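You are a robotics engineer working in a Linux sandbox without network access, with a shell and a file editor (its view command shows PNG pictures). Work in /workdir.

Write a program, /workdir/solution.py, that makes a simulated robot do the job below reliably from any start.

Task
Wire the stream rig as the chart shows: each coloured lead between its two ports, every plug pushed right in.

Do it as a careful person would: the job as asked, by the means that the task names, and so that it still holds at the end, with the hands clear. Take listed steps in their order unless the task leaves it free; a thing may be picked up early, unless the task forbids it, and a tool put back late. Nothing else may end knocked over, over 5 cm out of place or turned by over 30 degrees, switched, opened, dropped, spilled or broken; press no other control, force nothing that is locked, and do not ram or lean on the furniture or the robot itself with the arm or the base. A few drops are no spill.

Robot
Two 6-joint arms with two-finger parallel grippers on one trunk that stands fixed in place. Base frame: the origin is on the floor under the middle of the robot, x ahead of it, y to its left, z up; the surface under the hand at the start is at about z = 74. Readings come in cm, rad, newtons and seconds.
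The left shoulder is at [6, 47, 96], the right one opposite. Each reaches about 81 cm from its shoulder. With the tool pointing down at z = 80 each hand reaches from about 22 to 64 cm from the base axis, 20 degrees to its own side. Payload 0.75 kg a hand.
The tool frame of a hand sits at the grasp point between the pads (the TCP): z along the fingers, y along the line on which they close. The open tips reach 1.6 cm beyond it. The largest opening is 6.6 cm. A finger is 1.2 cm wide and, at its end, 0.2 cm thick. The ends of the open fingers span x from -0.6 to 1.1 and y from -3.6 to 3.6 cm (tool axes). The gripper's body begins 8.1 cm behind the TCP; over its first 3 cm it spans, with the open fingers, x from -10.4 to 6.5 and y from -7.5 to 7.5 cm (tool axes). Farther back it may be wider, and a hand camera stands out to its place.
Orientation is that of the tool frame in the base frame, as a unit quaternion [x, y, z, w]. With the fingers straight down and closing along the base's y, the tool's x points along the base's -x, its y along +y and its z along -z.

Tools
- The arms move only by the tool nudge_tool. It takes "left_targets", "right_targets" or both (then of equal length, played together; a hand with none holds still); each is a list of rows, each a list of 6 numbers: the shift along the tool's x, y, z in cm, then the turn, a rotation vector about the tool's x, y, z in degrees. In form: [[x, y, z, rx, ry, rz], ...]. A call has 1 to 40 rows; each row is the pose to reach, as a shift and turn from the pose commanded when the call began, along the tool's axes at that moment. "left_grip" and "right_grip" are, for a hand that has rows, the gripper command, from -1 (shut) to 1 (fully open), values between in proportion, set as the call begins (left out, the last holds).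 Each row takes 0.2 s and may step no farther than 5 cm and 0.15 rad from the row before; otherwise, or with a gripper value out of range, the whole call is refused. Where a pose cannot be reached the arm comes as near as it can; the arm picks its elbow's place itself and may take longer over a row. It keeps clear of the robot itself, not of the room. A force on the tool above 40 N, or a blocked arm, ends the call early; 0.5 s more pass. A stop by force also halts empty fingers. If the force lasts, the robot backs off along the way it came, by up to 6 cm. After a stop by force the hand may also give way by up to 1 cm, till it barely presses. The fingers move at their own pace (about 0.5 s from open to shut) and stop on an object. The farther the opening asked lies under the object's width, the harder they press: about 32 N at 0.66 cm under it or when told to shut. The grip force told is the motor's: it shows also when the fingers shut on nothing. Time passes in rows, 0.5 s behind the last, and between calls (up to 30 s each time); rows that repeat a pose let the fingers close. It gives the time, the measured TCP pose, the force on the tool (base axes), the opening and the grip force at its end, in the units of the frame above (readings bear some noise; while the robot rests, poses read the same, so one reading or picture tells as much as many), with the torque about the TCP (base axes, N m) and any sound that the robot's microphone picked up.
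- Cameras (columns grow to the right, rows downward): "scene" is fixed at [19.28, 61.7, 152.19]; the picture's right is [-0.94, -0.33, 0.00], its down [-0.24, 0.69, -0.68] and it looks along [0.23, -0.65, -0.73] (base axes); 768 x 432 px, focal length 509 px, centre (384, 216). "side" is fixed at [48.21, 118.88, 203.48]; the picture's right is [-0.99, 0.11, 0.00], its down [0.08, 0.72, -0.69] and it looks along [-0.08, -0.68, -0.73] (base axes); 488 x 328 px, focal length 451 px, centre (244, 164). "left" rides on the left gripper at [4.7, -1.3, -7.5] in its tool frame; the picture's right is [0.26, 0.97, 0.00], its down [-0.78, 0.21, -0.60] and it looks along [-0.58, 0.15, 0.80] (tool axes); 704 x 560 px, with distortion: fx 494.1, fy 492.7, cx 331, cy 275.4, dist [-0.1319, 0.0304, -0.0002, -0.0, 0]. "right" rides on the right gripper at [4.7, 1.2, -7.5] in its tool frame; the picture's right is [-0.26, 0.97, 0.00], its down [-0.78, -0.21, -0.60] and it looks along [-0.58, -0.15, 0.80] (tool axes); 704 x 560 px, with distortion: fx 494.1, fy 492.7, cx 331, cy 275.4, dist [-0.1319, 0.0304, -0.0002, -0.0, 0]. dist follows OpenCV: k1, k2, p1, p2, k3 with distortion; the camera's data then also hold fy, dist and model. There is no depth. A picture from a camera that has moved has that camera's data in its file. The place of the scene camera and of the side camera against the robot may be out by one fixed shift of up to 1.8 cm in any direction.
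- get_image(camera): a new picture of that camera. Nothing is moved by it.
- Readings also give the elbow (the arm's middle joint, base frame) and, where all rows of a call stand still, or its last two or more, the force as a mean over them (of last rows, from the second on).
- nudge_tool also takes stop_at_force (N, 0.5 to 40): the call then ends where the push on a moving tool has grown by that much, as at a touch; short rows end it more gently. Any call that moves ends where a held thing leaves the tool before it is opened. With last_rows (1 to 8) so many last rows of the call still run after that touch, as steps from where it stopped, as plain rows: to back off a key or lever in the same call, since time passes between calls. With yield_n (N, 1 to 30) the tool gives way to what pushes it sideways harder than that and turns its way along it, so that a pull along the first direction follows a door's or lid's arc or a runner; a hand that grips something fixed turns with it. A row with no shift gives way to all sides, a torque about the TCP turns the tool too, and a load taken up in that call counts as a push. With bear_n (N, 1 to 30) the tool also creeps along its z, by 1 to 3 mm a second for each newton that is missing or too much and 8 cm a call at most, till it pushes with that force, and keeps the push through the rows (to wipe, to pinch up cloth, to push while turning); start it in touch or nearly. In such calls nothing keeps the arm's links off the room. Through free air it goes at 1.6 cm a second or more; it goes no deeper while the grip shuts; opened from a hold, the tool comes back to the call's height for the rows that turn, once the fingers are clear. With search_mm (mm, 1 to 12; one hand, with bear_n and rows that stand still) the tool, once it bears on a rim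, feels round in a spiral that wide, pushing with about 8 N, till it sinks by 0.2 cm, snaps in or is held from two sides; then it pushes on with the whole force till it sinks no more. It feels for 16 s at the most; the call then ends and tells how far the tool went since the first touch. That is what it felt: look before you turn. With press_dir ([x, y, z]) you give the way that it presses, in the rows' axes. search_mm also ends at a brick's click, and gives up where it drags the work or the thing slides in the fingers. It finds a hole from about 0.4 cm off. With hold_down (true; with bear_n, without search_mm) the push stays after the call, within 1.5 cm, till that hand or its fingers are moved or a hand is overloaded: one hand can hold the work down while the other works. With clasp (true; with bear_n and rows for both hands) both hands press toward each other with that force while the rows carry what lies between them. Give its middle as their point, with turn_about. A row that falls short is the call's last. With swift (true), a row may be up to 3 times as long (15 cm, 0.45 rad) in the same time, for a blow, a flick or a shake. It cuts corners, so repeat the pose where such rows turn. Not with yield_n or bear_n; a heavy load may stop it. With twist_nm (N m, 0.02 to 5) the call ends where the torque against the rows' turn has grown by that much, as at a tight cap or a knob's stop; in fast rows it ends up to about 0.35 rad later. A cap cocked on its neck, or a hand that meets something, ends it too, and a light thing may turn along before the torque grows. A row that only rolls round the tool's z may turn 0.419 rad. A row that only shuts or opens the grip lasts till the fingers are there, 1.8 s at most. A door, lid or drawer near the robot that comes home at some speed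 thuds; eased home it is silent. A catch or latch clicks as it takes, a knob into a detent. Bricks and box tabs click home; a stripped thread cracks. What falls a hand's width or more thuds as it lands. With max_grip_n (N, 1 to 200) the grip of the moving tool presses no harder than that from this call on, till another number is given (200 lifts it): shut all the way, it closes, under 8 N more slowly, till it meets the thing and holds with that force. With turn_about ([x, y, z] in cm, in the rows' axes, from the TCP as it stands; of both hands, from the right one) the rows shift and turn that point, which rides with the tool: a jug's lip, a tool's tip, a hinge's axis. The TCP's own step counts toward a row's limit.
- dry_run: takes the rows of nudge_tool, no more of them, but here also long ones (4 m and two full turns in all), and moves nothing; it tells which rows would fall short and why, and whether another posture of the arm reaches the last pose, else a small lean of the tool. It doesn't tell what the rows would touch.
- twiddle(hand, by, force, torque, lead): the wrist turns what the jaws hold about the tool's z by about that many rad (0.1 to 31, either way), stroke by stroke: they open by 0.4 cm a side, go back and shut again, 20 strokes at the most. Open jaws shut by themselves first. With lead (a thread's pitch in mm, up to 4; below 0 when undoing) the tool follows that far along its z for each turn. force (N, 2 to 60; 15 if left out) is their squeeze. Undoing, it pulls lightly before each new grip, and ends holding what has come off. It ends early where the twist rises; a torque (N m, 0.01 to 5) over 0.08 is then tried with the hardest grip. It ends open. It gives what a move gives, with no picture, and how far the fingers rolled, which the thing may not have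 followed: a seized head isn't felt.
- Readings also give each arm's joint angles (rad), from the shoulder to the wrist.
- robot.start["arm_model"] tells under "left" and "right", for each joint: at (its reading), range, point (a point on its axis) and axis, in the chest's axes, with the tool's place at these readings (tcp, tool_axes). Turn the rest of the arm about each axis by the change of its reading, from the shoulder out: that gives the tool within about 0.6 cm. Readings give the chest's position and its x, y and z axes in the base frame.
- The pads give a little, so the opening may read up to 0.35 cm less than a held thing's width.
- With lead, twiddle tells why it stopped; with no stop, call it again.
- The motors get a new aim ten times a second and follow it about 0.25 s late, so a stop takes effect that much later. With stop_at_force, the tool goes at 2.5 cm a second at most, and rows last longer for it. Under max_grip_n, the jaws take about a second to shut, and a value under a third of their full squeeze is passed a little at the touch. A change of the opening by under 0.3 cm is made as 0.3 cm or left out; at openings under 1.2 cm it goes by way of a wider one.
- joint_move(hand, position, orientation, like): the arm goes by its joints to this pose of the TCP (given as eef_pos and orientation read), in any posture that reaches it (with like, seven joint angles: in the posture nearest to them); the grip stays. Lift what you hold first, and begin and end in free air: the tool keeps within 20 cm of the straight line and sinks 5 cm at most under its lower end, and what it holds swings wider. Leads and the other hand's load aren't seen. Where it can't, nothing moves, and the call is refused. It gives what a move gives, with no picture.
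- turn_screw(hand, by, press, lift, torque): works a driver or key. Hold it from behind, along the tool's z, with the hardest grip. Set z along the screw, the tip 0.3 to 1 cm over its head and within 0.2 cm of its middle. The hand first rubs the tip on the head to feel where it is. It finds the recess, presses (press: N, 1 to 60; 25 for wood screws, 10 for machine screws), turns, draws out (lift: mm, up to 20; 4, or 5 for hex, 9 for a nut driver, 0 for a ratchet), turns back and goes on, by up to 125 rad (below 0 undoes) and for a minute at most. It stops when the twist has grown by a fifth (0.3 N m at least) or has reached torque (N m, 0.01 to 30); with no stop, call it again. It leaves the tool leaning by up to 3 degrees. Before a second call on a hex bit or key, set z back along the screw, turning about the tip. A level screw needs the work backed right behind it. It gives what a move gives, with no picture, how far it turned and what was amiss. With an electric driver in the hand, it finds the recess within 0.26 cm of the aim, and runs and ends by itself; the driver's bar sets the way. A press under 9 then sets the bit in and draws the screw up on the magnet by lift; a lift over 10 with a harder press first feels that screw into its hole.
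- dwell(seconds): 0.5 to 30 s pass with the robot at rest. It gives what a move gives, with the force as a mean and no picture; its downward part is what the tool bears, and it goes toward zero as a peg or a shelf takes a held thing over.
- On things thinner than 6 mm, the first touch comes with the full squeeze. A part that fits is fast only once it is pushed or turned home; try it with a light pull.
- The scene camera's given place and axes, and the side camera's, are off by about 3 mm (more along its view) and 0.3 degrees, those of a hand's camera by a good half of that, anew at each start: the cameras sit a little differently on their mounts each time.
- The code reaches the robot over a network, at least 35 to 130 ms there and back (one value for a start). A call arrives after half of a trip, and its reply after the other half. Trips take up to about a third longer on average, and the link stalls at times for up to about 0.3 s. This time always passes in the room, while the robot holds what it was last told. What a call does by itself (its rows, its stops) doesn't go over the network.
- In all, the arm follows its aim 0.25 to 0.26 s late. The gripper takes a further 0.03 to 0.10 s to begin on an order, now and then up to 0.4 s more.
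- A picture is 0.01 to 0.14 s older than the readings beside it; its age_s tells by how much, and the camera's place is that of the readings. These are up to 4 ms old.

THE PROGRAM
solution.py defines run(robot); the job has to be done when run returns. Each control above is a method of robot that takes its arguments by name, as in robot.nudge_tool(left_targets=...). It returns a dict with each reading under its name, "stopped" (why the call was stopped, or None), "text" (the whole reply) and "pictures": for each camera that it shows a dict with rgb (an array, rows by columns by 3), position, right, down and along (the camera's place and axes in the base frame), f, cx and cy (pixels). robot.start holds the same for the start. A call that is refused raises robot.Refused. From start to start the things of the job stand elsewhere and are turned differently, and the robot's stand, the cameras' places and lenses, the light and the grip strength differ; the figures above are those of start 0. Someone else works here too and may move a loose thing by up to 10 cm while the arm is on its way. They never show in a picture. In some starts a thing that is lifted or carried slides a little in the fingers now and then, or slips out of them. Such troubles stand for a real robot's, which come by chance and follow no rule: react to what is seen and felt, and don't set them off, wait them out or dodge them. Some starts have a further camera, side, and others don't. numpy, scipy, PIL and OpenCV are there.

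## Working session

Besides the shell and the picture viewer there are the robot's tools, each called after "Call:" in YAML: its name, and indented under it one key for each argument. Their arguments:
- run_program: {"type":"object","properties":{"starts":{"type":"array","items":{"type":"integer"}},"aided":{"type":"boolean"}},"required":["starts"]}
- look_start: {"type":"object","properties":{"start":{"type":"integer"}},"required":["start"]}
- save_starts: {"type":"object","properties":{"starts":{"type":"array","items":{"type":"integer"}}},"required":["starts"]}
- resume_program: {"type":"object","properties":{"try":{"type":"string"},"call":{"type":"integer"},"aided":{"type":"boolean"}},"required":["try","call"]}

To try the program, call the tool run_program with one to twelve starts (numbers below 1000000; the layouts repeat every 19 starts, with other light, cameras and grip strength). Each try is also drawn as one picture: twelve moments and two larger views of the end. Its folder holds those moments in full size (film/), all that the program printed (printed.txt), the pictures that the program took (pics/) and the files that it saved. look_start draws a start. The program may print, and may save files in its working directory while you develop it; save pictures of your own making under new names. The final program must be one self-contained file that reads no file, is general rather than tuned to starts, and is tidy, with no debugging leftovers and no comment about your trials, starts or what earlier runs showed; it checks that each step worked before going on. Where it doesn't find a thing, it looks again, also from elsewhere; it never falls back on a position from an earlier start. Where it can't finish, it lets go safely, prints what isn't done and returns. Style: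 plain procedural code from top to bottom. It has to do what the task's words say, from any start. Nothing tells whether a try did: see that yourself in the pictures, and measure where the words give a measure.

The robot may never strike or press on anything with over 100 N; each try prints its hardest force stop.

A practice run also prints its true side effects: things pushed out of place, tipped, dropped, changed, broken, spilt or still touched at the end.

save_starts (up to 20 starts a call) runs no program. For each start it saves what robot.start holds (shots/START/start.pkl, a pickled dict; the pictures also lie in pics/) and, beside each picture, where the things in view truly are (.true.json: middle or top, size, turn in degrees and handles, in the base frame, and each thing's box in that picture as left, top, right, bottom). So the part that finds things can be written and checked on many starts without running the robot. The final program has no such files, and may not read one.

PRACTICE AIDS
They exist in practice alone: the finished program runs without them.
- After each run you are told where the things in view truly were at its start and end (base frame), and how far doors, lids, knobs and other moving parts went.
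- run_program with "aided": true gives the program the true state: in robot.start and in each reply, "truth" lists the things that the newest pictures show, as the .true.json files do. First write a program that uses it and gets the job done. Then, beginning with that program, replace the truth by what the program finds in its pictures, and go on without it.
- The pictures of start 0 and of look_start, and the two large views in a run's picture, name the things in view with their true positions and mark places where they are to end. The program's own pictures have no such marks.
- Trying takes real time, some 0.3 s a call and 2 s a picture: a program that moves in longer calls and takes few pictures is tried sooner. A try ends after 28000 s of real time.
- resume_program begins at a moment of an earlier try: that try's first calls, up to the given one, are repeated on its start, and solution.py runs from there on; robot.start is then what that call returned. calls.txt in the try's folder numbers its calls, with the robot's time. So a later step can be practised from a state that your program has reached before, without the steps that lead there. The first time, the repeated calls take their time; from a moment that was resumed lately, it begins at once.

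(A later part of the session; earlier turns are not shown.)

```bash
cd /workdir && cat src/4_table.py src/5_plan.py
```

```text
CELL, TABLE_EDGE, TABLE_END, HALF_SHOWN = 0.2, -27.5, 44.0, 0.54
TABLE = np.dstack([*np.meshgrid(np.arange(-38, 0, CELL), np.arange(-50, 50, CELL), indexing="ij"), np.full((190, 500), 0.45)])


def seat(port, out=0.0):
    return frame(position=[-out, PORTS[port]["y"], PORT_Z])


def overhang(point):
    """How far a point lies beyond the table's near edge or its ends."""
    return max(TABLE_EDGE - point[0], abs(point[1]) - TABLE_END)


def cell_of(points):
    cells = np.int32(np.round((np.asarray(points)[..., :2] - TABLE[0, 0, :2]) / CELL))
    return tuple(np.moveaxis(np.clip(cells, 0, np.array(TABLE.shape[:2]) - 1), -1, 0))


def map_table(views):
    """For each colour, how much of each cell of the table it covers in the nearest view; and which cells were in sight."""
    covers, nearest = dict.fromkeys(HUES, 0), np.inf
    for view in views:
        pixels, distance = project(view["camera"], TABLE), np.linalg.norm(TABLE - view["camera"][:3, 3], axis=2)
        better = (sample(view["free"], pixels) > 0.99) & (TABLE[..., 0] > TABLE_EDGE) & (distance < nearest)
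        covers = {colour: np.where(better, sample(view[colour], pixels), covers[colour]) for colour in HUES}
        nearest = np.where(better, distance, nearest)
    return covers, np.isfinite(nearest)


def heading(pose):
    return np.arctan2(pose[1, 0], pose[0, 0])


def course(line, k, reach=3):
    return np.arctan2(*(line[k + reach] - line[k - reach])[::-1])


def wrapped(angle):
    return (angle + np.pi) % (2 * np.pi) - np.pi


def trace(toll, start, course, end=None):
    """The smooth line of about a lead's length from the start to the end, if that is known, that costs least toll; in steps of 0.5 cm."""
    bends = np.array([0, -0.07, 0.07, -0.2, 0.2, -0.42, 0.42])
    lines, courses, costs, best = start[None, None], np.array([course]), np.zeros(1), (np.inf, None)
    for count in range(1, 72):
        parents, courses = np.repeat(np.arange(len(costs)), len(bends)), (courses[:, None] + bends).ravel()
        points = lines[parents, -1] + 0.5 * np.c_[np.cos(courses), np.sin(courses)]
        costs = (costs[:, None] + 2 * bends ** 2).ravel() + toll[cell_of(points)]
        rest = 0 * points if end is None else end - points
        left, veer = np.linalg.norm(rest, axis=1), abs(wrapped(np.arctan2(*rest.T[::-1]) - courses))
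        order = np.argsort(costs + np.maximum(0, left + veer * np.minimum(left / 4, 2) - (33 - count / 2)))
        keys = np.int64(np.c_[points / 0.25, courses / 0.2] + 500) @ [1, 1000, 1000000]
        keep = order[np.sort(np.unique(keys[order], return_index=True)[1])[:700]]
        lines, courses, costs = np.concatenate([lines[parents[keep]], points[keep, None]], 1), courses[keep], costs[keep]
        totals = costs + 4 * left[keep] + 0.5 * max(0, 54 - count)
        if totals.min() < best[0] and count >= (58 if end is None else 40):
            best = (totals.min(), lines[totals.argmin()])
    return best[1]


def rooted(views, plug):
    """Adds the place on the table's map at which the plug's cable starts."""
    eye, end = views[int(middle(plug)[1] < 0)]["camera"][:3, 3], tail(plug)
    return plug | {"root": (eye + (end - eye) * (eye[2] - 0.45) / (eye[2] - end[2]))[:2]}


def cable_from(covers, seen, plug, end=None):
    """The line of the cable that starts at this plug, in steps of one cell."""
    toll = np.where(seen, 0.6 * (1 - covers[plug["colour"]]) + 1.4 * (1 - np.max(list(covers.values()), 0)), 0.4)
    cable = trace(toll, plug["root"], heading(plug["pose"]) + np.pi, end)
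    return np.transpose([np.interp(np.arange(0, len(cable) - 1, CELL / 0.5), np.arange(len(cable)), column) for column in cable.T])


def lost_mate(covers, seen, plug):
    """A stand-in for the plug that was not found at the other end of this one's cable."""
    cable = cable_from(covers, seen, plug)
    yaw = course(cable, len(cable) - 4)
    pose = frame(turn([0, 0, yaw]), [*cable[-1], 0.6]) @ frame(position=[PLUGS[plug["kind"]]["long"] + BOOT, 0, 0])
    return plug | {"pose": pose, "root": cable[-1], "lost": True}


def follow_lead(covers, seen, plugs):
    """A lead's line from tip to tip, in steps of one cell, and how surely it is uppermost at each point."""
    own, size = covers[plugs[0]["colour"]], PLUGS[plugs[0]["kind"]]
    cable = cable_from(covers, seen, plugs[1])[::-1] if "lost" in plugs[0] else cable_from(covers, seen, plugs[0], plugs[1]["root"])
    stations = np.arange(size["tip"], -size["long"] - BOOT, -CELL)
    first, second = (np.array([along(plug, station) - tail(plug) for station in stations])[:, :2] + plug["root"] for plug in plugs)
    line = np.vstack([first, cable, second[::-1]])
    bare = np.r_[stations > -0.4, np.zeros(len(cable), bool), stations[::-1] > -0.4]
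    across = line + np.gradient(line, axis=0)[:, ::-1] * [1, -1] * np.array([-0.7, 0, 0.7])[:, None, None]
    shown = np.where(seen[cell_of(line)] & ~bare, sample(own, (across - TABLE[0, 0, :2])[..., ::-1] / CELL).max(0), HALF_SHOWN)
    shown = cv2.erode(np.float32(shown), np.ones((3, 1), np.uint8)).ravel()
    return line, np.full(len(line), HALF_SHOWN) if plugs[0]["colour"] == "black" else shown


def meetings(a, b):
    """The numbers of the steps, along each of two lines, at which they cross."""
    a_step, b_step, between = np.diff(a, axis=0)[:, None], np.diff(b, axis=0)[None], b[None, :-1] - a[:-1, None]
    area, on_a, on_b = (u[..., 0] * v[..., 1] - u[..., 1] * v[..., 0] + 1e-12 for u, v in ((a_step, b_step), (between, b_step), (between, a_step)))
    return np.argwhere((abs(on_a / area - 0.5) < 0.5) & (abs(on_b / area - 0.5) < 0.5))


def crossings(first, second):
    """For each place where two leads cross: its number along the first, and how much better the first shows there than the second."""
    (a, a_shown), (b, b_shown) = first, second
    return [(i, a_shown[i:i + 2].min() - b_shown[j:j + 2].min()) for i, j in meetings(a, b)]


def finger_zone(plug, reach):
    """Points beside the middle of a plug's body where the fingertips go, by side, distance from the body and place along it."""
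    size = PLUGS[plug["kind"]]
    side, out, ahead = np.meshgrid([1, -1], size["wide"] / 2 + reach, np.linspace(-0.9, 0.5, 5) - size["long"] / 2, indexing="ij")
    level = frame(turn([0, 0, heading(plug["pose"])]), [*plug["pose"][:2, 3], 0.45])
    return apply(level, np.stack([ahead, side * out, 0 * out], -1))


def describe_table(covers, seen, plugs):
    """How the leads lie: the colour maps, each lead's line, which lead lies under which and where, and which crowds each plug."""
    leads = [follow_lead(covers, seen, plugs[k:k + 2]) for k in range(0, len(plugs), 2)]
    under, crowded, passes = np.zeros((len(leads),) * 2, bool), np.zeros((len(plugs), len(leads))), [[] for _ in leads]
    for a, b in zip(*np.nonzero(1 - np.eye(len(leads)))):
        found = crossings(leads[a], leads[b])
        passes[a] += [(k, margin, b) for k, margin in found]
        under[a, b] = sum(margin for _, margin in found) < 0 or any(margin < -0.15 for _, margin in found)
    for k, plug in enumerate(plugs):
        zone = np.vstack([finger_zone(plug, np.array([0.1, 0.4, 0.7])).reshape(-1, 3), middle(plug)])
        gaps = [np.linalg.norm(line[:, None] - zone[:, :2], axis=2).min(1) - 0.5 * (abs(np.arange(len(line)) - len(line) / 2) > 80) for line, _ in leads]
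        crowded[k] = [np.clip(1.5 - 2 * gap.min(), 0, 1) * (lead != k // 2) for lead, gap in enumerate(gaps)]
    lines = {plug["colour"]: line for plug, (line, _) in zip(plugs[::2], leads)}
    return SimpleNamespace(plugs=plugs, covers=covers, lines=lines, under=under, passes=passes, crowded=crowded)
APEX_X, LAID_X, LAID_SPAN, DRAG_SPAN, HAND_SPAN = -26.0, -10.0, 7.0, 16.5, 45.0
PLACES = np.arange(-33, 33.1, 1.5)
BEAM = 500


def shoulder(job, hand):
    return apply(inverse(rig_pose(job)), job.arms[hand]["points"][1])


def nearest_pinch(job):
    """The least x at which a cable that runs across the table is easily pinched."""
    return max(TABLE_EDGE, TRUNK_X + 7 - rig_pose(job)[0, 3])


def stretching(stretch):
    return np.where(stretch < 59, np.maximum(0, stretch - 55) ** 2 / 12, 12)


def reach_costs(job, x, y, yaw=0.0):
    """A rough cost for holding a plug at these places, for each hand and lean (the last axis)."""
    return np.stack([awkward + stretching(np.hypot(x - back * np.cos(yaw) - shoulder(job, hand)[0], y - back * np.sin(yaw) - shoulder(job, hand)[1]))
                     for hand in HANDS for back, awkward in ((5.5, 0), (9.5, 0.05), (14, 0.3))], -1)


def lift_costs(job, y):
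    """A rough cost for holding a whole lead up over these places, for each hand (the last axis)."""
    shoulders = np.array([shoulder(job, hand) for hand in HANDS])
    return stretching(np.sqrt((APEX_X + 12 - shoulders[:, 0]) ** 2 + (abs(y[:, None] - shoulders[:, 1]) - 14) ** 2 + (36 - shoulders[:, 2]) ** 2))


def hemmed(state, rig, x, y):
    """How badly the seated plugs and the cables that hang from them hem in a plug that lies at this place, for each state."""
    near, sag = np.clip((x + 8) / 3, 0, 1)[:, None], np.clip((x + 4) / 6, -1.3, 0)[:, None] ** 2
    cables = rig.homes - rig.ends * sag * (rig.homes - rig.homes[rig.mates]) ** 2 / 120 * state["seated"][:, rig.mates]
    return ((1.5 + 4.5 * near) * np.clip(1 - abs(y[:, None] - cables) / (2.8 + 2.7 * near), 0, 1) * state["seated"]).sum(1)


def overlap(first, second):
    return np.maximum(0, np.minimum(first[..., 1], second[..., 1]) - np.maximum(first[..., 0], second[..., 0]))


def unfinished(state):
    return ~(state["seated"][:, ::2] & state["seated"][:, 1::2])


def pulling(span, outward):
    """The cost of seating a lead's first plug, by how far it then is from its mate and how far it moves away from it."""
    return 0.14 * np.maximum(0, span - DRAG_SPAN) + 0.3 * (span > DRAG_SPAN) + 0.8 * np.clip(-outward - 1, 0, 10)


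def sprung(x, span):
    """The angle to which its cable turns a plug that lies at this x, this far to the side of its seated mate."""
    return np.clip(0.037 * span - 0.066 * x - 0.29, 0, 1.2)


def outlook(state, rig):
    """A rough cost of what lies ahead: leads that are out of place, that cover others or that lie where others are to go."""
    y, extent, waiting = state["y"], state["extent"], ~(state["seated"][:, ::2] | state["seated"][:, 1::2])
    pulls = pulling((rig.homes - y[:, rig.mates]) * rig.ends, (rig.homes - y) * rig.ends)
    pairs = waiting[..., None] & waiting[:, None] & ~np.eye(waiting.shape[1], dtype=bool)
    in_way = np.minimum(overlap(extent[:, :, None], rig.beds) / 3, 1) * pairs
    astray = np.minimum(np.minimum(pulls[:, ::2], pulls[:, 1::2]), 1.2) + 2 * (abs(y - rig.homes)[:, ::2] > HAND_SPAN)
    return ((astray + 0.5 * state["under"].any(2)) * waiting + 0.4 * np.minimum(in_way, in_way.swapaxes(1, 2)).sum(2) + 0.3 * in_way.max(2)).sum(1)


def branch(states, allowed):
    """A copy of a state for each move that is allowed in it, and the moves."""
    parent, *move = np.nonzero(allowed)
    return {key: values[parent] for key, values in states.items()}, np.arange(len(parent)), *move


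def lay(state, rig, lead, extent, move):
    """Notes a move after which this lead lies uppermost, across this stretch of the table; gives how far it overlaps each unfinished lead."""
    rows = np.arange(len(lead))
    covered = overlap(extent[:, None], state["extent"])
    covered[rows, lead] = 0
    state["extent"][rows, lead], state["moved"][rows, lead] = extent, True
    state["under"][rows, lead], state["under"][rows, :, lead] = False, covered > 1.8
    state["moves"][rows, (state["moves"][..., 0] < 0).argmax(1)] = move
    return covered * unfinished(state)


def seatings(job, rig, states):
    """All states that seating one more plug leads to."""
    state, rows, plug = branch(states, ~states["seated"])
    x, y, yaw, seated = (state[key] for key in ("x", "y", "yaw", "seated"))
    lead, mate, end, home = plug // 2, plug ^ 1, rig.ends[plug], rig.homes[plug]
    first, span, fresh = ~seated[rows, mate], (home - y[rows, mate]) * end, ~state["moved"][rows, lead]
    outward, reach = (home - y[rows, plug]) * end, reach_costs(job, x[rows, plug], y[rows, plug], yaw[rows, plug]) + rig.at_port[plug]
    state["cost"] += (np.minimum(reach.min(1), rig.at_port[plug].min(1) + 2) + hemmed(state, rig, x[rows, plug], y[rows, plug])
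                      + first * (pulling(span, outward) + (seated[:, ::2] ^ seated[:, 1::2]).sum(1))
                      + fresh * (rig.awkward[plug] + (rig.crowded[plug] * ~state["moved"]).sum(1))
                      + (state["under"][rows, lead] * (0.7 + 3 * unfinished(state))).sum(1))
    slack, skew = np.clip(15 - span, 0, 12), np.clip(-end * yaw[rows, mate], -0.7, 0.7)
    rest = 14.6 - slack * (1 - 0.25 * skew + 0.026 * (x[rows, plug] + outward))
    ahead = np.minimum(3.75 + 0.58 * (x[rows, mate] - rest), -2.5)
    for values, new in ((x, ahead), (y, home - end * rest), (yaw, -end * sprung(ahead, rest))):
        values[rows, mate] = np.where(first, new, values[rows, mate])
    y[rows, plug], seated[rows, plug] = home, True
    before, after = state["extent"][rows, lead], np.sort(np.c_[home, y[rows, mate]], 1) + [-1.5, 1.5]
    swept = overlap(np.c_[np.minimum(before, after)[:, 0], np.maximum(before, after)[:, 1]][:, None], state["extent"]) * unfinished(state)
    swept[rows, lead] = 0
    covered = lay(state, rig, lead, after, np.c_[plug, np.full(len(plug), np.nan)])
    state["cost"] += (0.6 * np.minimum(covered, 4) + 0.12 * first[:, None] * np.minimum(swept, 8)).sum(1)
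    return state | {"total": state["cost"] + outlook(state, rig)}


def carryings(job, rig, states):
    """All states that carrying one whole lead to another place leads to."""
    seated = states["seated"]
    free = ~(seated[:, ::2] | seated[:, 1::2]) & (~(seated[:, ::2] ^ seated[:, 1::2]).any(1) | ~states["moved"].any(1))[:, None]
    state, rows, lead, place = branch(states, free[..., None] & np.isfinite(PLACES))
    plugs, goal, fresh = 2 * lead[:, None] + [0, 1], PLACES[place], ~state["moved"][rows, lead]
    x, y, sides = np.full(len(lead), LAID_X), state["y"][rows[:, None], plugs].mean(1), goal[:, None] + [LAID_SPAN / 2, -LAID_SPAN / 2]
    reach = lift_costs(job, y) + rig.at_place[place]
    state["cost"] += (1 + reach.min(1) + np.where(fresh, rig.tiresome[lead], rig.again) + sum(hemmed(state, rig, x, side) for side in sides.T) / 2
                      + 0.08 * np.maximum(0, abs(goal) - 33) + (state["under"][rows, lead] * (2 + 4 * unfinished(state))).sum(1))
    for key, new in (("x", LAID_X), ("y", sides), ("yaw", 0)):
        state[key][rows[:, None], plugs] = new
    covered = lay(state, rig, lead, sides[:, ::-1] + [-1.2, 1.2], np.c_[2 * lead, goal])
    state["cost"] += np.minimum(0.3 * covered, 1.2).sum(1)
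    return state | {"total": state["cost"] + outlook(state, rig)}


def best_states(groups, count):
    """The cheapest of these states, leaving out those that are nearly alike."""
    states = {key: np.concatenate([group[key] for group in groups]) for key in groups[0]}
    order = np.argsort(states["total"])
    traits = np.c_[(states["y"][:, ::2] / 4).round(), states["seated"], states["moved"]][order]
    keep = order[np.sort(np.unique((traits @ np.sin(np.arange(traits.shape[1]) + 1)).round(6), return_index=True)[1])[:count]]
    return {key: values[keep] for key, values in states.items()}


def plan(job, table):
    """The moves that wire the rig without burying or tangling a lead: (plug, None) seats a plug, (plug, y) carries its lead to y."""
    plugs = table.plugs
    homes = np.float32([PORTS[plug["port"]]["y"] for plug in plugs])
    x, y, _ = np.float32([[middle(plug) for plug in plugs]]).transpose(2, 0, 1)
    yaw = np.float32([[heading(plug["pose"]) for plug in plugs]])
    mates, lost = np.arange(len(plugs)) ^ 1, np.array(["lost" in plug for plug in plugs])
    awkward = [1.2 * job.misses[plug["port"]] + 0.6 * job.offers[plug["port"]] + 2 * (abs(plug["pose"][2, 2]) < 0.5) for plug in plugs]
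    rig = SimpleNamespace(homes=homes, mates=mates, ends=np.resize(np.int8([1, -1]), len(plugs)), beds=homes.reshape(-1, 2)[:, ::-1] + np.float32([-1.5, 1.5]),
                          at_port=reach_costs(job, -1.4, homes), at_place=lift_costs(job, PLACES), crowded=table.crowded,
                          again=0.3 + max(0, nearest_pinch(job) - APEX_X) / 2,
                          awkward=awkward + 4 * (lost | lost[mates]) + 4 * (abs(yaw[0]) > 1.75),
                          tiresome=np.array([0.5 * job.carries[colour] + np.clip(nearest_pinch(job) - line[len(line) // 2, 0], 0, 2) for colour, line in table.lines.items()]))
    states = {"x": x, "y": y, "yaw": yaw, "extent": np.float32([[(line[:, 1].min() - 0.6, line[:, 1].max() + 0.6) for line in table.lines.values()]]),
              "seated": np.array([[plug["port"] in job.gaps for plug in plugs]]), "moved": np.zeros((1, len(plugs) // 2), bool),
              "under": table.under[None], "cost": np.zeros(1), "moves": np.full((1, 5 * len(plugs), 2), -1, np.float32)}
    while not states["seated"].all():
        wired = [seatings(job, rig, states)]
        for _ in range(4):
            states = best_states([carryings(job, rig, states)], BEAM // 3)
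            wired.append(seatings(job, rig, states))
        states = best_states(wired, BEAM)
    job.plan_cost = states["total"][0] if "total" in states else 0
    return [(plugs[int(plug)], None if np.isnan(y) else y) for plug, y in states["moves"][0] if plug >= 0]


def knots(job, table):
    """For each pair of unfinished leads, whether each lies under the other, directly or by way of other such leads."""
    loose = np.array([plug["port"] not in job.gaps for plug in table.plugs]).reshape(-1, 2).any(1)
    below = table.under & np.outer(loose, loose)
    for lead in range(len(loose)):
        below = below | np.outer(below[:, lead], below[lead])
    return below & below.T & ~np.eye(len(loose), dtype=bool)


def unhookings(job, table):
    """Moves that undo a crossing between knotted leads: an end that lies uppermost is swung about the first place where it is held down.
    Gives their costs, the plugs' numbers and the places (x, y, yaw) for the plugs, cheapest first."""
    knotted, lines, moves = knots(job, table), list(table.lines.values()), []
    for number, plug in enumerate(table.plugs):
        lead, size = number // 2, PLUGS[plug["kind"]]
        line = lines[lead][::-1] if number % 2 else lines[lead]
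        passes = sorted((len(line) - 2 - k if number % 2 else k, margin, other) for k, margin, other in table.passes[lead])
        held = next((k for k, margin, _ in passes if margin < 0), 0)
        undone = sum(k < held and knotted[lead, other] for k, _, other in passes)
        if plug["port"] in job.gaps or "lost" in plug or not undone or not 30 < held < len(line) - 25:
            continue
        pivot = max(held - 8, (held + 1 + max(k for k, _, _ in passes if k < held)) // 2)
        others = [line[pivot + 5:] if other == lead else lines[other] for other in range(len(lines))]
        things = np.vstack([np.c_[other, np.full(len(other), 0.25)] for other in others] +
                           [[*along(other, -back)[:2], 0.9] for other in table.plugs if other is not plug for back in (0, 1.3, 2.6)])
        for yaw, more in itertools.product(np.arange(-1.5, 1.51, 0.04), (0, -1.5, 1.5, 3)):
            tip = line[pivot] + (pivot * CELL + more) * np.array([np.cos(yaw), np.sin(yaw)])
            leg = np.linspace(tip, line[pivot], pivot)
            made = np.array([len(meetings(leg[[0, -1]], other)) for other in others])
            place = np.r_[tip - (size["tip"] + size["long"] / 2) * np.array([np.cos(yaw), np.sin(yaw)]), yaw]
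            on_table = tip[0] < -1.2 and place[0] > TABLE_EDGE + 4 and abs(place[1]) < 41
            if made @ knotted[lead] < undone and not made[lead] and on_table and np.linalg.norm(tip - line[0]) < 22:
                gap = (np.linalg.norm(leg[:22, None] - things[:, :2], axis=2) - things[:, 2]).min() - size["wide"] / 2
                bend = abs(wrapped(yaw - course(line, pivot) - np.pi))
                cost = (0.7 * (made.sum() - undone) + 1.5 * max(0, 1.2 - gap) + 0.8 * bend ** 2 + 0.15 * abs(more) + 0.3 * abs(yaw)
                        + table.crowded[number].sum() + 1.2 * job.misses[plug["port"]] + 0.5 * job.unhooked[plug["port"]])
                moves.append((cost, number, tuple(place)))
    return sorted(moves)
```

```bash
cd /workdir && sed -n 1,370p src/6_job.py
```

```text
CHART_SCALE = 0.531
CARRY_Z = 11.0
HOME, SNUG = 0.15, 0.1
PINCH, PAD_GIVE = 2.4, 0.13
STEPS = 80


def read_chart(views):
    """The colour of the lead at each port, from the row of plug marks on the chart; None if it can't be made out."""
    z, y = np.meshgrid(np.arange(14, 40, 0.1), np.arange(-40, 40, 0.1), indexing="ij")
    wall = np.dstack([np.full(z.shape, WALL_X), y, z])
    totals, counts = np.zeros((len(HUES), *z.shape)), np.zeros(z.shape)
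    for view in views:
        _, across, up = np.moveaxis(plane_points(view["camera"], 0, WALL_X), 2, 0)
        view = tint(view, (abs(across) < 18) & (up > 12) & (up < 26))
        pixels = project(view["camera"], wall)
        seen = sample(view["free"], pixels) > 0.99
        totals += [sample(view[colour], pixels) * seen for colour in HUES]
        counts += seen
    covers = np.array([cv2.blur(total / np.maximum(counts, 1), (5, 15)) for total in totals])
    ink, unseen = covers.max(0), cv2.blur(np.float32(counts == 0), (5, 15))
    marks = np.int32(np.round([10 * CHART_SCALE * port["y"] for port in PORTS]))
    gaps = (marks[1:] + marks[:-1]) // 2
    score = np.mean([np.roll(ink, -k, 1) for k in marks], 0) - np.mean([np.roll(ink + unseen, -k, 1) for k in gaps], 0)
    row, column = np.unravel_index(score[:, 200:-200].argmax(), score[:, 200:-200].shape)
    found = covers[:, row, column + 200 + marks]
    wiring = [list(HUES)[k] for k in found.argmax(0)]
    pairs = [[port["kind"] for port, lead in zip(PORTS, wiring) if lead == colour] for colour in set(wiring)]
    clear = (found.max(0) - np.sort(found, 0)[-2]).min() > 0.3
    return wiring if clear and all(len(kinds) == 2 and kinds[0] == kinds[1] for kinds in pairs) else None


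def first_reachable(job, hand, poses):
    return next((pose for pose in poses if np.isfinite(strain(job, hand, pose, 6.6))), None)


def view_from(job, hand, x, y, z, tilt):
    """A picture from about this place, or from the nearest one that the hand can reach."""
    pose = first_reachable(job, hand, (frame(attitude(np.radians(tilt + more), -0.25 * SIDE[hand]), [x, y + SIDE[hand] * aside, z])
                                       for aside in range(0, 40, 3) for more in (0, 10, -10)))
    if pose is None:
        raise Amiss(f"the {hand} hand can't get to its lookout")
    take_turn(job, hand)
    travel(job, hand, pose, 6.6)
    return look(job, hand)


def find_bearings(job):
    """Finds the rig, learns each arm's errors and reads the chart."""
    for hand in HANDS:
        look(job, hand)
    walls = []
    for attempt in range(3):
        for hand in HANDS:
            side = SIDE[hand]
            for x, y, z, tilt in ((-18, 12, 29, 0), (-15, 5, 14, 35), (-18, 30, 29, 0)):
                view_from(job, hand, x - 2 * attempt, side * (y + 3 * attempt), z, tilt)
            walls.append(view_from(job, hand, -15 + 2 * attempt, side * (8 + 3 * attempt), 36 - 3 * attempt, 52))
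        wiring = read_chart(walls) or read_chart(walls[-2:])
        if wiring and all(sum(sighting[0] == hand for sighting in job.sightings) >= 3 for hand in HANDS):
            job.wiring = wiring
            return
    raise Amiss("the rig or its chart can't be made out")


def ports_of(job, colour):
    return [port for port, lead in enumerate(job.wiring) if lead == colour]


def seated(job, port):
    return {"colour": job.wiring[port], "kind": PORTS[port]["kind"], "pose": seat(port, job.gaps.get(port, 0)), "port": port}


def hold(kind, tilt, lift=0.2):
    """The hand's pose in the plug's frame: the pads on the body's sides, their lowest corner a little above its underside."""
    sine, cosine, size = np.sin(tilt), np.cos(tilt), PLUGS[kind]
    z = lift - size["tall"] / 2 + 1.6 * cosine + max(0.76 * sine, -0.26 * sine)
    depth = (z - 0.25 * sine - 0.1) / cosine
    back = size["long"] / 2 + np.clip(0.55 - 2 * tilt, 0.2, 0.55)
    return frame(attitude(tilt), [0.25 * cosine - depth * sine - back, 0, z])


def upright(plug):
    """The plug's pose without its roll, and no lower than the table."""
    yaw, pitch, _ = Rotation.from_matrix(plug["pose"][:3, :3]).as_euler("ZYX")
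    position = plug["pose"][:3, 3] + [0, 0, max(0, PLUGS[plug["kind"]]["tall"] / 2 - middle(plug)[2])]
    return frame(Rotation.from_euler("ZY", [yaw, pitch]).as_matrix(), position)


def lookout(grasp):
    return raised(grasp @ frame(position=[1.0, 0, -7.0]), 8.0)


def beneath(job, points):
    """Whether any of these points would meet a plug that is in its port if it went straight up or down."""
    x, y, _ = points[points[:, 2] < PORT_Z + 1].T
    sizes = [(PLUGS[PORTS[port]["kind"]], PORTS[port]["y"]) for port in job.gaps]
    return any(((x > -size["long"] - BOOT - 0.2) & (abs(y - at) < size["wide"] / 2 + 0.15)).any() for size, at in sizes)


def choose_grip(job, plug, target, hands=HANDS):
    """The cheapest hand and tilt with which the plug can be both taken and brought to the target pose."""
    kind, best = plug["kind"], (np.inf, None, None)
    wide = PLUGS[kind]["wide"]
    for hand in hands:
        for tilt in np.radians([15, 10, 20, 25, 30, 35, 40, 45, 0, -10]):
            grasp, end = upright(plug) @ hold(kind, tilt), target @ hold(kind, tilt)
            barred = cramped(job, grasp) or middle(plug)[2] < PORT_Z - 1 and beneath(job, apply(grasp, hand_points(wide + 1.2)))
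            cost = np.inf if barred else 3 * abs(tilt - np.radians(17))
            for pose, opening in ((end, wide), (grasp, wide + 1.4), (lookout(grasp), 6.6), (raised(grasp, CARRY_Z), wide),
                                  (raised(frame(position=[-3, 0, 0]) @ end, CARRY_Z), wide)):
                cost += strain(job, hand, pose, opening) if cost < best[0] else 0
            if cost < best[0]:
                best = (cost, hand, tilt)
    return best


def gap_at(job, view, port, outs):
    """How far the plug stands out of its port in this picture; None if no plug is seen there."""
    near = np.linalg.norm(view["camera"][:3, 3] - seat(port)[:3, 3]) < 30
    spread = np.diag([0.6, 0.06, 0.04, 0.02, 0.02, 0.02]) ** 2
    fits = [fit_plug(view, job.wiring[port], PORTS[port]["kind"], seat(port, out), spread, (14, 8, 5, 4) if near else (5, 4)) for out in outs]
    fit = max(fits, key=lambda fit: fit["match"])
    return -fit["pose"][0, 3] if fit["match"] > 0.55 and fit["seen"] > 0.4 else None


def inspect(job, port):
    """Looks closely at a port and notes how far its plug stands out, or that none is in it; likewise for the ports beside it."""
    plug = seated(job, port)
    _, hand, tilt = choose_grip(job, plug, plug["pose"])
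    if hand is None:
        raise Amiss(f"{PORTS[port]['name']} is out of reach")
    take_turn(job, hand)
    job.checked.discard(port)
    for aside in (0, 3):
        travel(job, hand, frame(position=[0, aside * SIDE[hand], aside]) @ lookout(seat(port) @ hold(plug["kind"], tilt)), 6.6)
        view = tint(look(job, hand))
        for other in [port] + [other for other in job.gaps if 0 < abs(PORTS[other]["y"] - PORTS[port]["y"]) < 5]:
            gap = gap_at(job, view, other, np.arange(0, PLUGS[PORTS[other]["kind"]]["tip"], 0.5))
            if gap is not None and (other == port or gap < HOME):
                job.gaps[other] = gap
                job.checked.add(other)
        if port in job.checked:
            return view
    job.gaps.pop(port, None)
    return view


def without_seated(job, view):
    return view | {"clear": view["clear"] & ~np.any([silhouette(view, seated(job, port), 1.2) for port in job.gaps], 0)}


def gone(view, plug):
    """Whether the place where this plug lay is in plain sight and shows too little of its colour."""
    spots = np.mgrid[0.4 - PLUGS[plug["kind"]]["long"]:-0.3:0.3, -0.5:0.6:0.25, :1].reshape(3, -1).T
    pixels = project(view["camera"], apply(plug["pose"], spots))
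    return sample(view["clear"], pixels).min() > 0.99 and sample(view[plug["colour"]], pixels).mean() < 0.25


def note_plugs(job, views):
    """Brings the loose plugs up to date; hidden ones stay where they were, with little worth. Gives the colours that lack one."""
    views, lacking = [without_seated(job, view) for view in views], []
    for colour in sorted(set(job.wiring)):
        ports = [port for port in ports_of(job, colour) if port not in job.gaps]
        fits = [fit for view in views for fit in find_plugs(view, colour, PORTS[ports[0]]["kind"])] if ports else []
        for fit in fits:
            fit["worth"] -= 0.25 * sum(blank == colour and np.linalg.norm(middle(fit) - spot) < 2 for blank, spot in job.blanks)
            fit["worth"] -= max(0, overhang(middle(fit)) - 0.5)
        known = [plug | {"worth": min(plug["worth"], 0.62)} for plug in job.loose.get(colour, []) if not any(gone(view, plug) for view in views)]
        job.loose[colour] = best_plugs(fits + known, len(ports))
        lacking += [colour] * (len(job.loose[colour]) < len(ports))
    return lacking


def search(job, colour):
    """Looks for this lead's plugs: in its ports, then over the table from nearer by, and from other places each time."""
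    job.searches += 1
    for port in set(ports_of(job, colour)) - set(job.gaps):
        if colour not in note_plugs(job, [inspect(job, port)]):
            return
    near = np.mean([middle(plug)[1] for plug in job.loose[colour]] or [PORTS[port]["y"] for port in ports_of(job, colour)])
    x, aside, z, tilt = ((-22, 4, 24, 0), (-15, 0, 22, 10), (-20, -5, 16, 25))[job.searches % 3]
    for y in sorted(np.array([32, 11, -11, -32]) + aside, key=lambda y: abs(y - near)):
        view = view_from(job, "left" if y + rig_pose(job)[1, 3] > 0 else "right", x, y, z, tilt)
        if colour not in note_plugs(job, [tint(view)]):
            return


def survey(job):
    """Looks down on the table with both hands: are the seated plugs still in, and how do the leads lie? Leaves out leads not found."""
    for hand in HANDS:
        park(job, hand)
    views = [tint(look(job, hand)) for hand in HANDS]
    for port in set(job.gaps) - job.checked:
        gap = gap_at(job, views[PORTS[port]["y"] < 0], port, [job.gaps[port]])
        if gap is None or gap > 0.45:
            inspect(job, port)
    lacking = note_plugs(job, views)
    if lacking:
        search(job, lacking[job.searches // 3 % len(lacking)])
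    covers, seen = map_table(views)
    plugs = []
    for colour, found in job.loose.items():
        home = {port: rooted(views, seated(job, port)) for port in ports_of(job, colour) if port in job.gaps}
        loose = [rooted(views, plug) for plug in found]
        if len(home) + len(loose) == 1:
            loose.append(lost_mate(covers, seen, *home.values(), *loose))
        if home or loose:
            loose.sort(key=lambda plug: middle(plug)[1])
            plugs += [home.get(port) or loose.pop() | {"port": port} for port in ports_of(job, colour)]
    return describe_table(covers, seen, plugs)


def crowding(table, colour):
    """How much of the table round each cell is taken by the other leads."""
    return cv2.blur(np.float32(np.max([cover for other, cover in table.covers.items() if other != colour], 0)), (17, 17))


def resting_place(job, table, plug, place):
    """A pose for the plug near this place (x, y, yaw) on the table: in reach, and as free of other leads as can be."""
    kind, mates = plug["kind"], [PORTS[port]["y"] for port in ports_of(job, plug["colour"]) if port in job.gaps]
    steps = np.array([(x, y, -share * place[2]) for x in (0, -1.5, 1.5, -3, 3.5, -5) for y in (0, -1, 1, -2, 2, -4.5, 4.5, -7, 7) for share in (0, 0.7)])
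    steps = steps[place[0] + steps[:, 0] < -PLUGS[kind]["tip"] - 3.5]
    costs = 3 * crowding(table, plug["colour"])[cell_of(place + steps)] + abs(steps) @ [0.08, 0.12, 0.8]
    costs += sum(np.maximum(0, 1.5 - np.linalg.norm((place + steps)[:, :2] - tried, axis=1) / 2) for tried in job.laid[plug["port"]])
    best = (np.inf, None)
    for k in np.argsort(costs):
        if costs[k] < best[0]:
            x, y, yaw = place + steps[k]
            later = plug | {"pose": lying(kind, x, y, np.copysign(sprung(x, abs(y - mates[0])), y - mates[0]) if mates else yaw)}
            cost = costs[k] + 0.3 * choose_grip(job, plug, lying(kind, x, y, yaw))[0] + 0.1 * min(choose_grip(job, later, seat(plug["port"]))[0], 20)
            best = min(best, (cost, lying(kind, x, y, yaw)), key=lambda option: option[0])
    return best[1]


def find_again(job, plug, hand, tilt):
    """Goes over the plug; gives it as it is seen from there, and the picture."""
    take_turn(job, hand)
    colour, spot = plug["colour"], middle(plug)
    travel(job, hand, lookout(upright(plug) @ hold(plug["kind"], tilt)), 6.6)
    view = without_seated(job, tint(look(job, hand)))
    fits = find_plugs(view, colour, plug["kind"]) + [fit_lying(view, colour, plug["kind"], *spot[:2], heading(plug["pose"]))]
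    for fit in fits:
        fit["worth"] += 0.15 * (np.linalg.norm(middle(fit) - spot) < 0.6 and np.linalg.norm(tail(fit) - tail(plug)) < 0.8 and fit["worth"] < 0.5)
    found = best_plugs([fit for fit in fits if np.linalg.norm(middle(fit) - spot) < 2.5], 1)
    job.loose[colour] = [other for other in job.loose[colour] if np.linalg.norm(middle(other) - spot) > 1] + found
    if not found:
        job.blanks.append((colour, spot))
        raise Amiss(f"the {colour} plug is not where it was seen")
    return plug | found[0], view


def finger_room(view, plug):
    """How far the left and the right finger may stand off the plug's sides without landing on something else."""
    reaches = np.arange(0.3, 1.7, 0.1)
    zone = finger_zone(plug, reaches)
    taken = sample(obstacles(view, plug, HUES), project(view["camera"], zone)).reshape(zone.shape[:3]).max(2) > 0.5
    return np.clip(np.where(taken.any(1), reaches[taken.argmax(1)], 2) / 2 - 0.1, 0.45, 0.7)


def overlay(view, plug):
    """If other leads lie over the plug: where shut fingers get in under them (else None), and how far to draw it back before lifting it."""
    size, bore = PLUGS[plug["kind"]], HOLES[plug["kind"]][0] / 2
    ahead, across = np.meshgrid(np.arange(-4, 6, 0.1), np.arange(-4, 4.01, 0.1), indexing="ij")
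    points = apply(upright(plug), np.dstack([ahead - size["long"] / 2, across, np.full(ahead.shape, size["tall"] / 2 + 0.2)]))
    others = obstacles(view, plug, set(HUES) - {plug["colour"]})
    taken = (sample(others, project(view["camera"], points)) > 0.5) & ((ahead < size["long"] / 2 - 0.5) | (abs(across) > bore + 0.2))
    end, over = size["long"] / 2 + size["tip"], taken & (abs(across) < size["wide"] / 2 + 0.3)
    distance = np.hypot(1.3 * ahead, across) + 9 * cv2.dilate(np.uint8(taken), np.ones((17, 11), np.uint8))
    entry = np.array([ahead.flat[distance.argmin()], across.flat[distance.argmin()], 0]) if (over & (abs(ahead) < 0.9)).sum() > 10 else None
    over &= (ahead > -0.9) & (ahead < end)
    crossed = min((over & (across > 0.1)).sum(), (over & (across < -0.1)).sum()) > 3
    return entry, end + 0.7 - max(0, ahead[over].min()) if crossed else 0


def take_hold(job, hand, plug, tilt, room, entry=None, lift=0.2):
    """Grips the plug by the sides of its body; with an entry, the fingers come down there shut and part what lies on the plug.
    A finger that lands on a neighbour eases off and sweeps it aside. True if the grip's width shows the plug to be on its edge."""
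    colour, size = plug["colour"], PLUGS[plug["kind"]]
    grasp = upright(plug) @ frame(position=[0, (room[0] - room[1]) / 2, 0]) @ hold(plug["kind"], tilt, lift)
    if entry is None:
        settle(job, hand, raised(grasp, grasp[2, 3] + 2.0), 0.2, opening=size["wide"] + sum(room))
    else:
        above = raised(grasp, grasp[2, 3] + size["tall"] + 0.15 - lift)
        beside = frame(position=upright(plug)[:3, :3] @ entry) @ above
        go(job, hand, raised(beside, beside[2, 3] + 3.5), opening=0)
        for pose in (beside, above):
            settle(job, hand, pose, 0.15, 2, 1.2)
        grip(job, hand, size["wide"] + sum(room))
    left = settle(job, hand, grasp, 0.2, 1, 1.2)
    if 0.2 < left < 0.8:
        left = settle(job, hand, grasp, 0.2, 1, 1.2)
    if left > 0.6:
        go(job, hand, tool_pose(job, hand))
        let_go(job, hand, 2.6)
        raise Amiss(f"a finger landed on something beside the {colour} plug")
    width = grip(job, hand, 0) + PAD_GIVE
    on_edge = abs(width - size["tall"]) < abs(width - size["wide"])
    if abs(width - size["tall" if on_edge else "wide"]) > 0.22:
        let_go(job, hand)
        raise Amiss(f"the {colour} plug was not gripped properly")
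    held = inverse(tool_pose(job, hand)) @ upright(plug)
    job.held = plug | {"hand": hand, "pose": frame(attitude(np.arctan2(held[2, 0], -held[0, 0])).T, held[:3, 3] * [1, 0, 1])}
    return on_edge


def let_go(job, hand, wider=1.2):
    grip(job, hand, max(job.reading[f"{hand}_width"], 0.6) + wider)
    job.held = None
    go(job, hand, shifted(tool_pose(job, hand), np.r_[-0.5, 0, 3, 0, 0, 0]), 1.5)


def carrying(job, pose):
    """The hand's pose at which the held plug has this pose."""
    return pose @ inverse(job.held["pose"])


def see_held(job):
    """A picture of the plug in the fingers. Gives its true pose and the correction from true poses to the arm's reckoning."""
    hand, colour, kind, held = (job.held[key] for key in ("hand", "colour", "kind", "pose"))
    if job.reading[f"{hand}_width"] < PLUGS[kind]["wide"] - 0.5:
        raise Amiss(f"the {colour} plug slipped out")
    view = tint(look(job, hand))
    tool = view["camera"] @ inverse(mount(job, hand))
    axes = np.kron(np.eye(2), (tool @ held)[:3, :3])
    spread = axes @ np.diag([0.5, 0.2, 0.3, 0.015, 0.06, 0.012]) ** 2 @ axes.T
    fits = [fit_plug(view, colour, kind, tool @ held, spread, (20, 10, 5, 4))]
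    if fits[0]["match"] < 0.8:
        fits += [fit_plug(view, colour, kind, tool @ held @ frame(turn([0, pitch, 0]), [x, 0, -1.5 * pitch]), spread, (20, 10, 5, 4))
                 for x in (-0.7, 0, 0.7) for pitch in (-0.25, 0, 0.25)]
    best = max(fits, key=lambda fit: fit["match"])
    if best["match"] < 0.55:
        raise Amiss(f"the {colour} plug can't be made out in the fingers")
    job.held["pose"] = inverse(tool) @ best["pose"]
    return best["pose"], tool_pose(job, hand) @ inverse(tool)


def tip_of(job, trim):
    """Where the held plug's tip is, from its port's mouth."""
    pose = inverse(trim) @ tool_pose(job, job.held["hand"]) @ job.held["pose"]
    return apply(pose, [PLUGS[job.held["kind"]]["tip"], 0, 0]) - seat(job.held["port"])[:3, 3]


def before_port(job, distance):
    """The hand's pose with the plug's tip this far from its port, on a slant along which no joint has to turn back."""
    slant = 0.12 * max(0, distance - 0.6)
    pose = seat(job.held["port"], PLUGS[job.held["kind"]]["tip"] + distance)
    return carrying(job, shifted(pose, np.r_[0, -SIDE[job.held["hand"]] * slant, slant, 0, 0, 0]))


def line_up(job, aim):
    """Creeps up to the port and sets the tip into its mouth; gives the correction of poses and the joints' lag."""
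    hand = job.held["hand"]
    go(job, hand, before_port(job, 3.2), 1.5)
    senses = np.sign(angles_for(job, hand, before_port(job, 0)) - angles_for(job, hand, before_port(job, 2)))
    lag = creep(job, hand, before_port(job, 1.9), senses * PLAY, senses, 1.0)
    lag = creep(job, hand, before_port(job, 1.3), lag, senses, 0.6)
    trim = frame(position=aim) @ see_held(job)[1]
    end = carrying(job, seat(job.held["port"]))
    if clearance(end, PLUGS[job.held["kind"]]["wide"] - 0.3) < 0.05 or posture(job, hand, end)[0] is None:
        raise Amiss(f"the {job.held['colour']} plug sits badly in the fingers")
    for distance, gain in ((0.8, 0.5), (0.35, 0.5), (-0.3, 0)):
        lag = creep(job, hand, trim @ before_port(job, distance), lag, senses, gain)
    return trim, lag


def shove(job, trim, lag):
    """Pushes the held plug straight in, harder as long as it stands still; True if it was heard to snap home."""
    hand, tip = job.held["hand"], PLUGS[job.held["kind"]]["tip"]
    force, depth = 3, tip_of(job, trim)[0]
```

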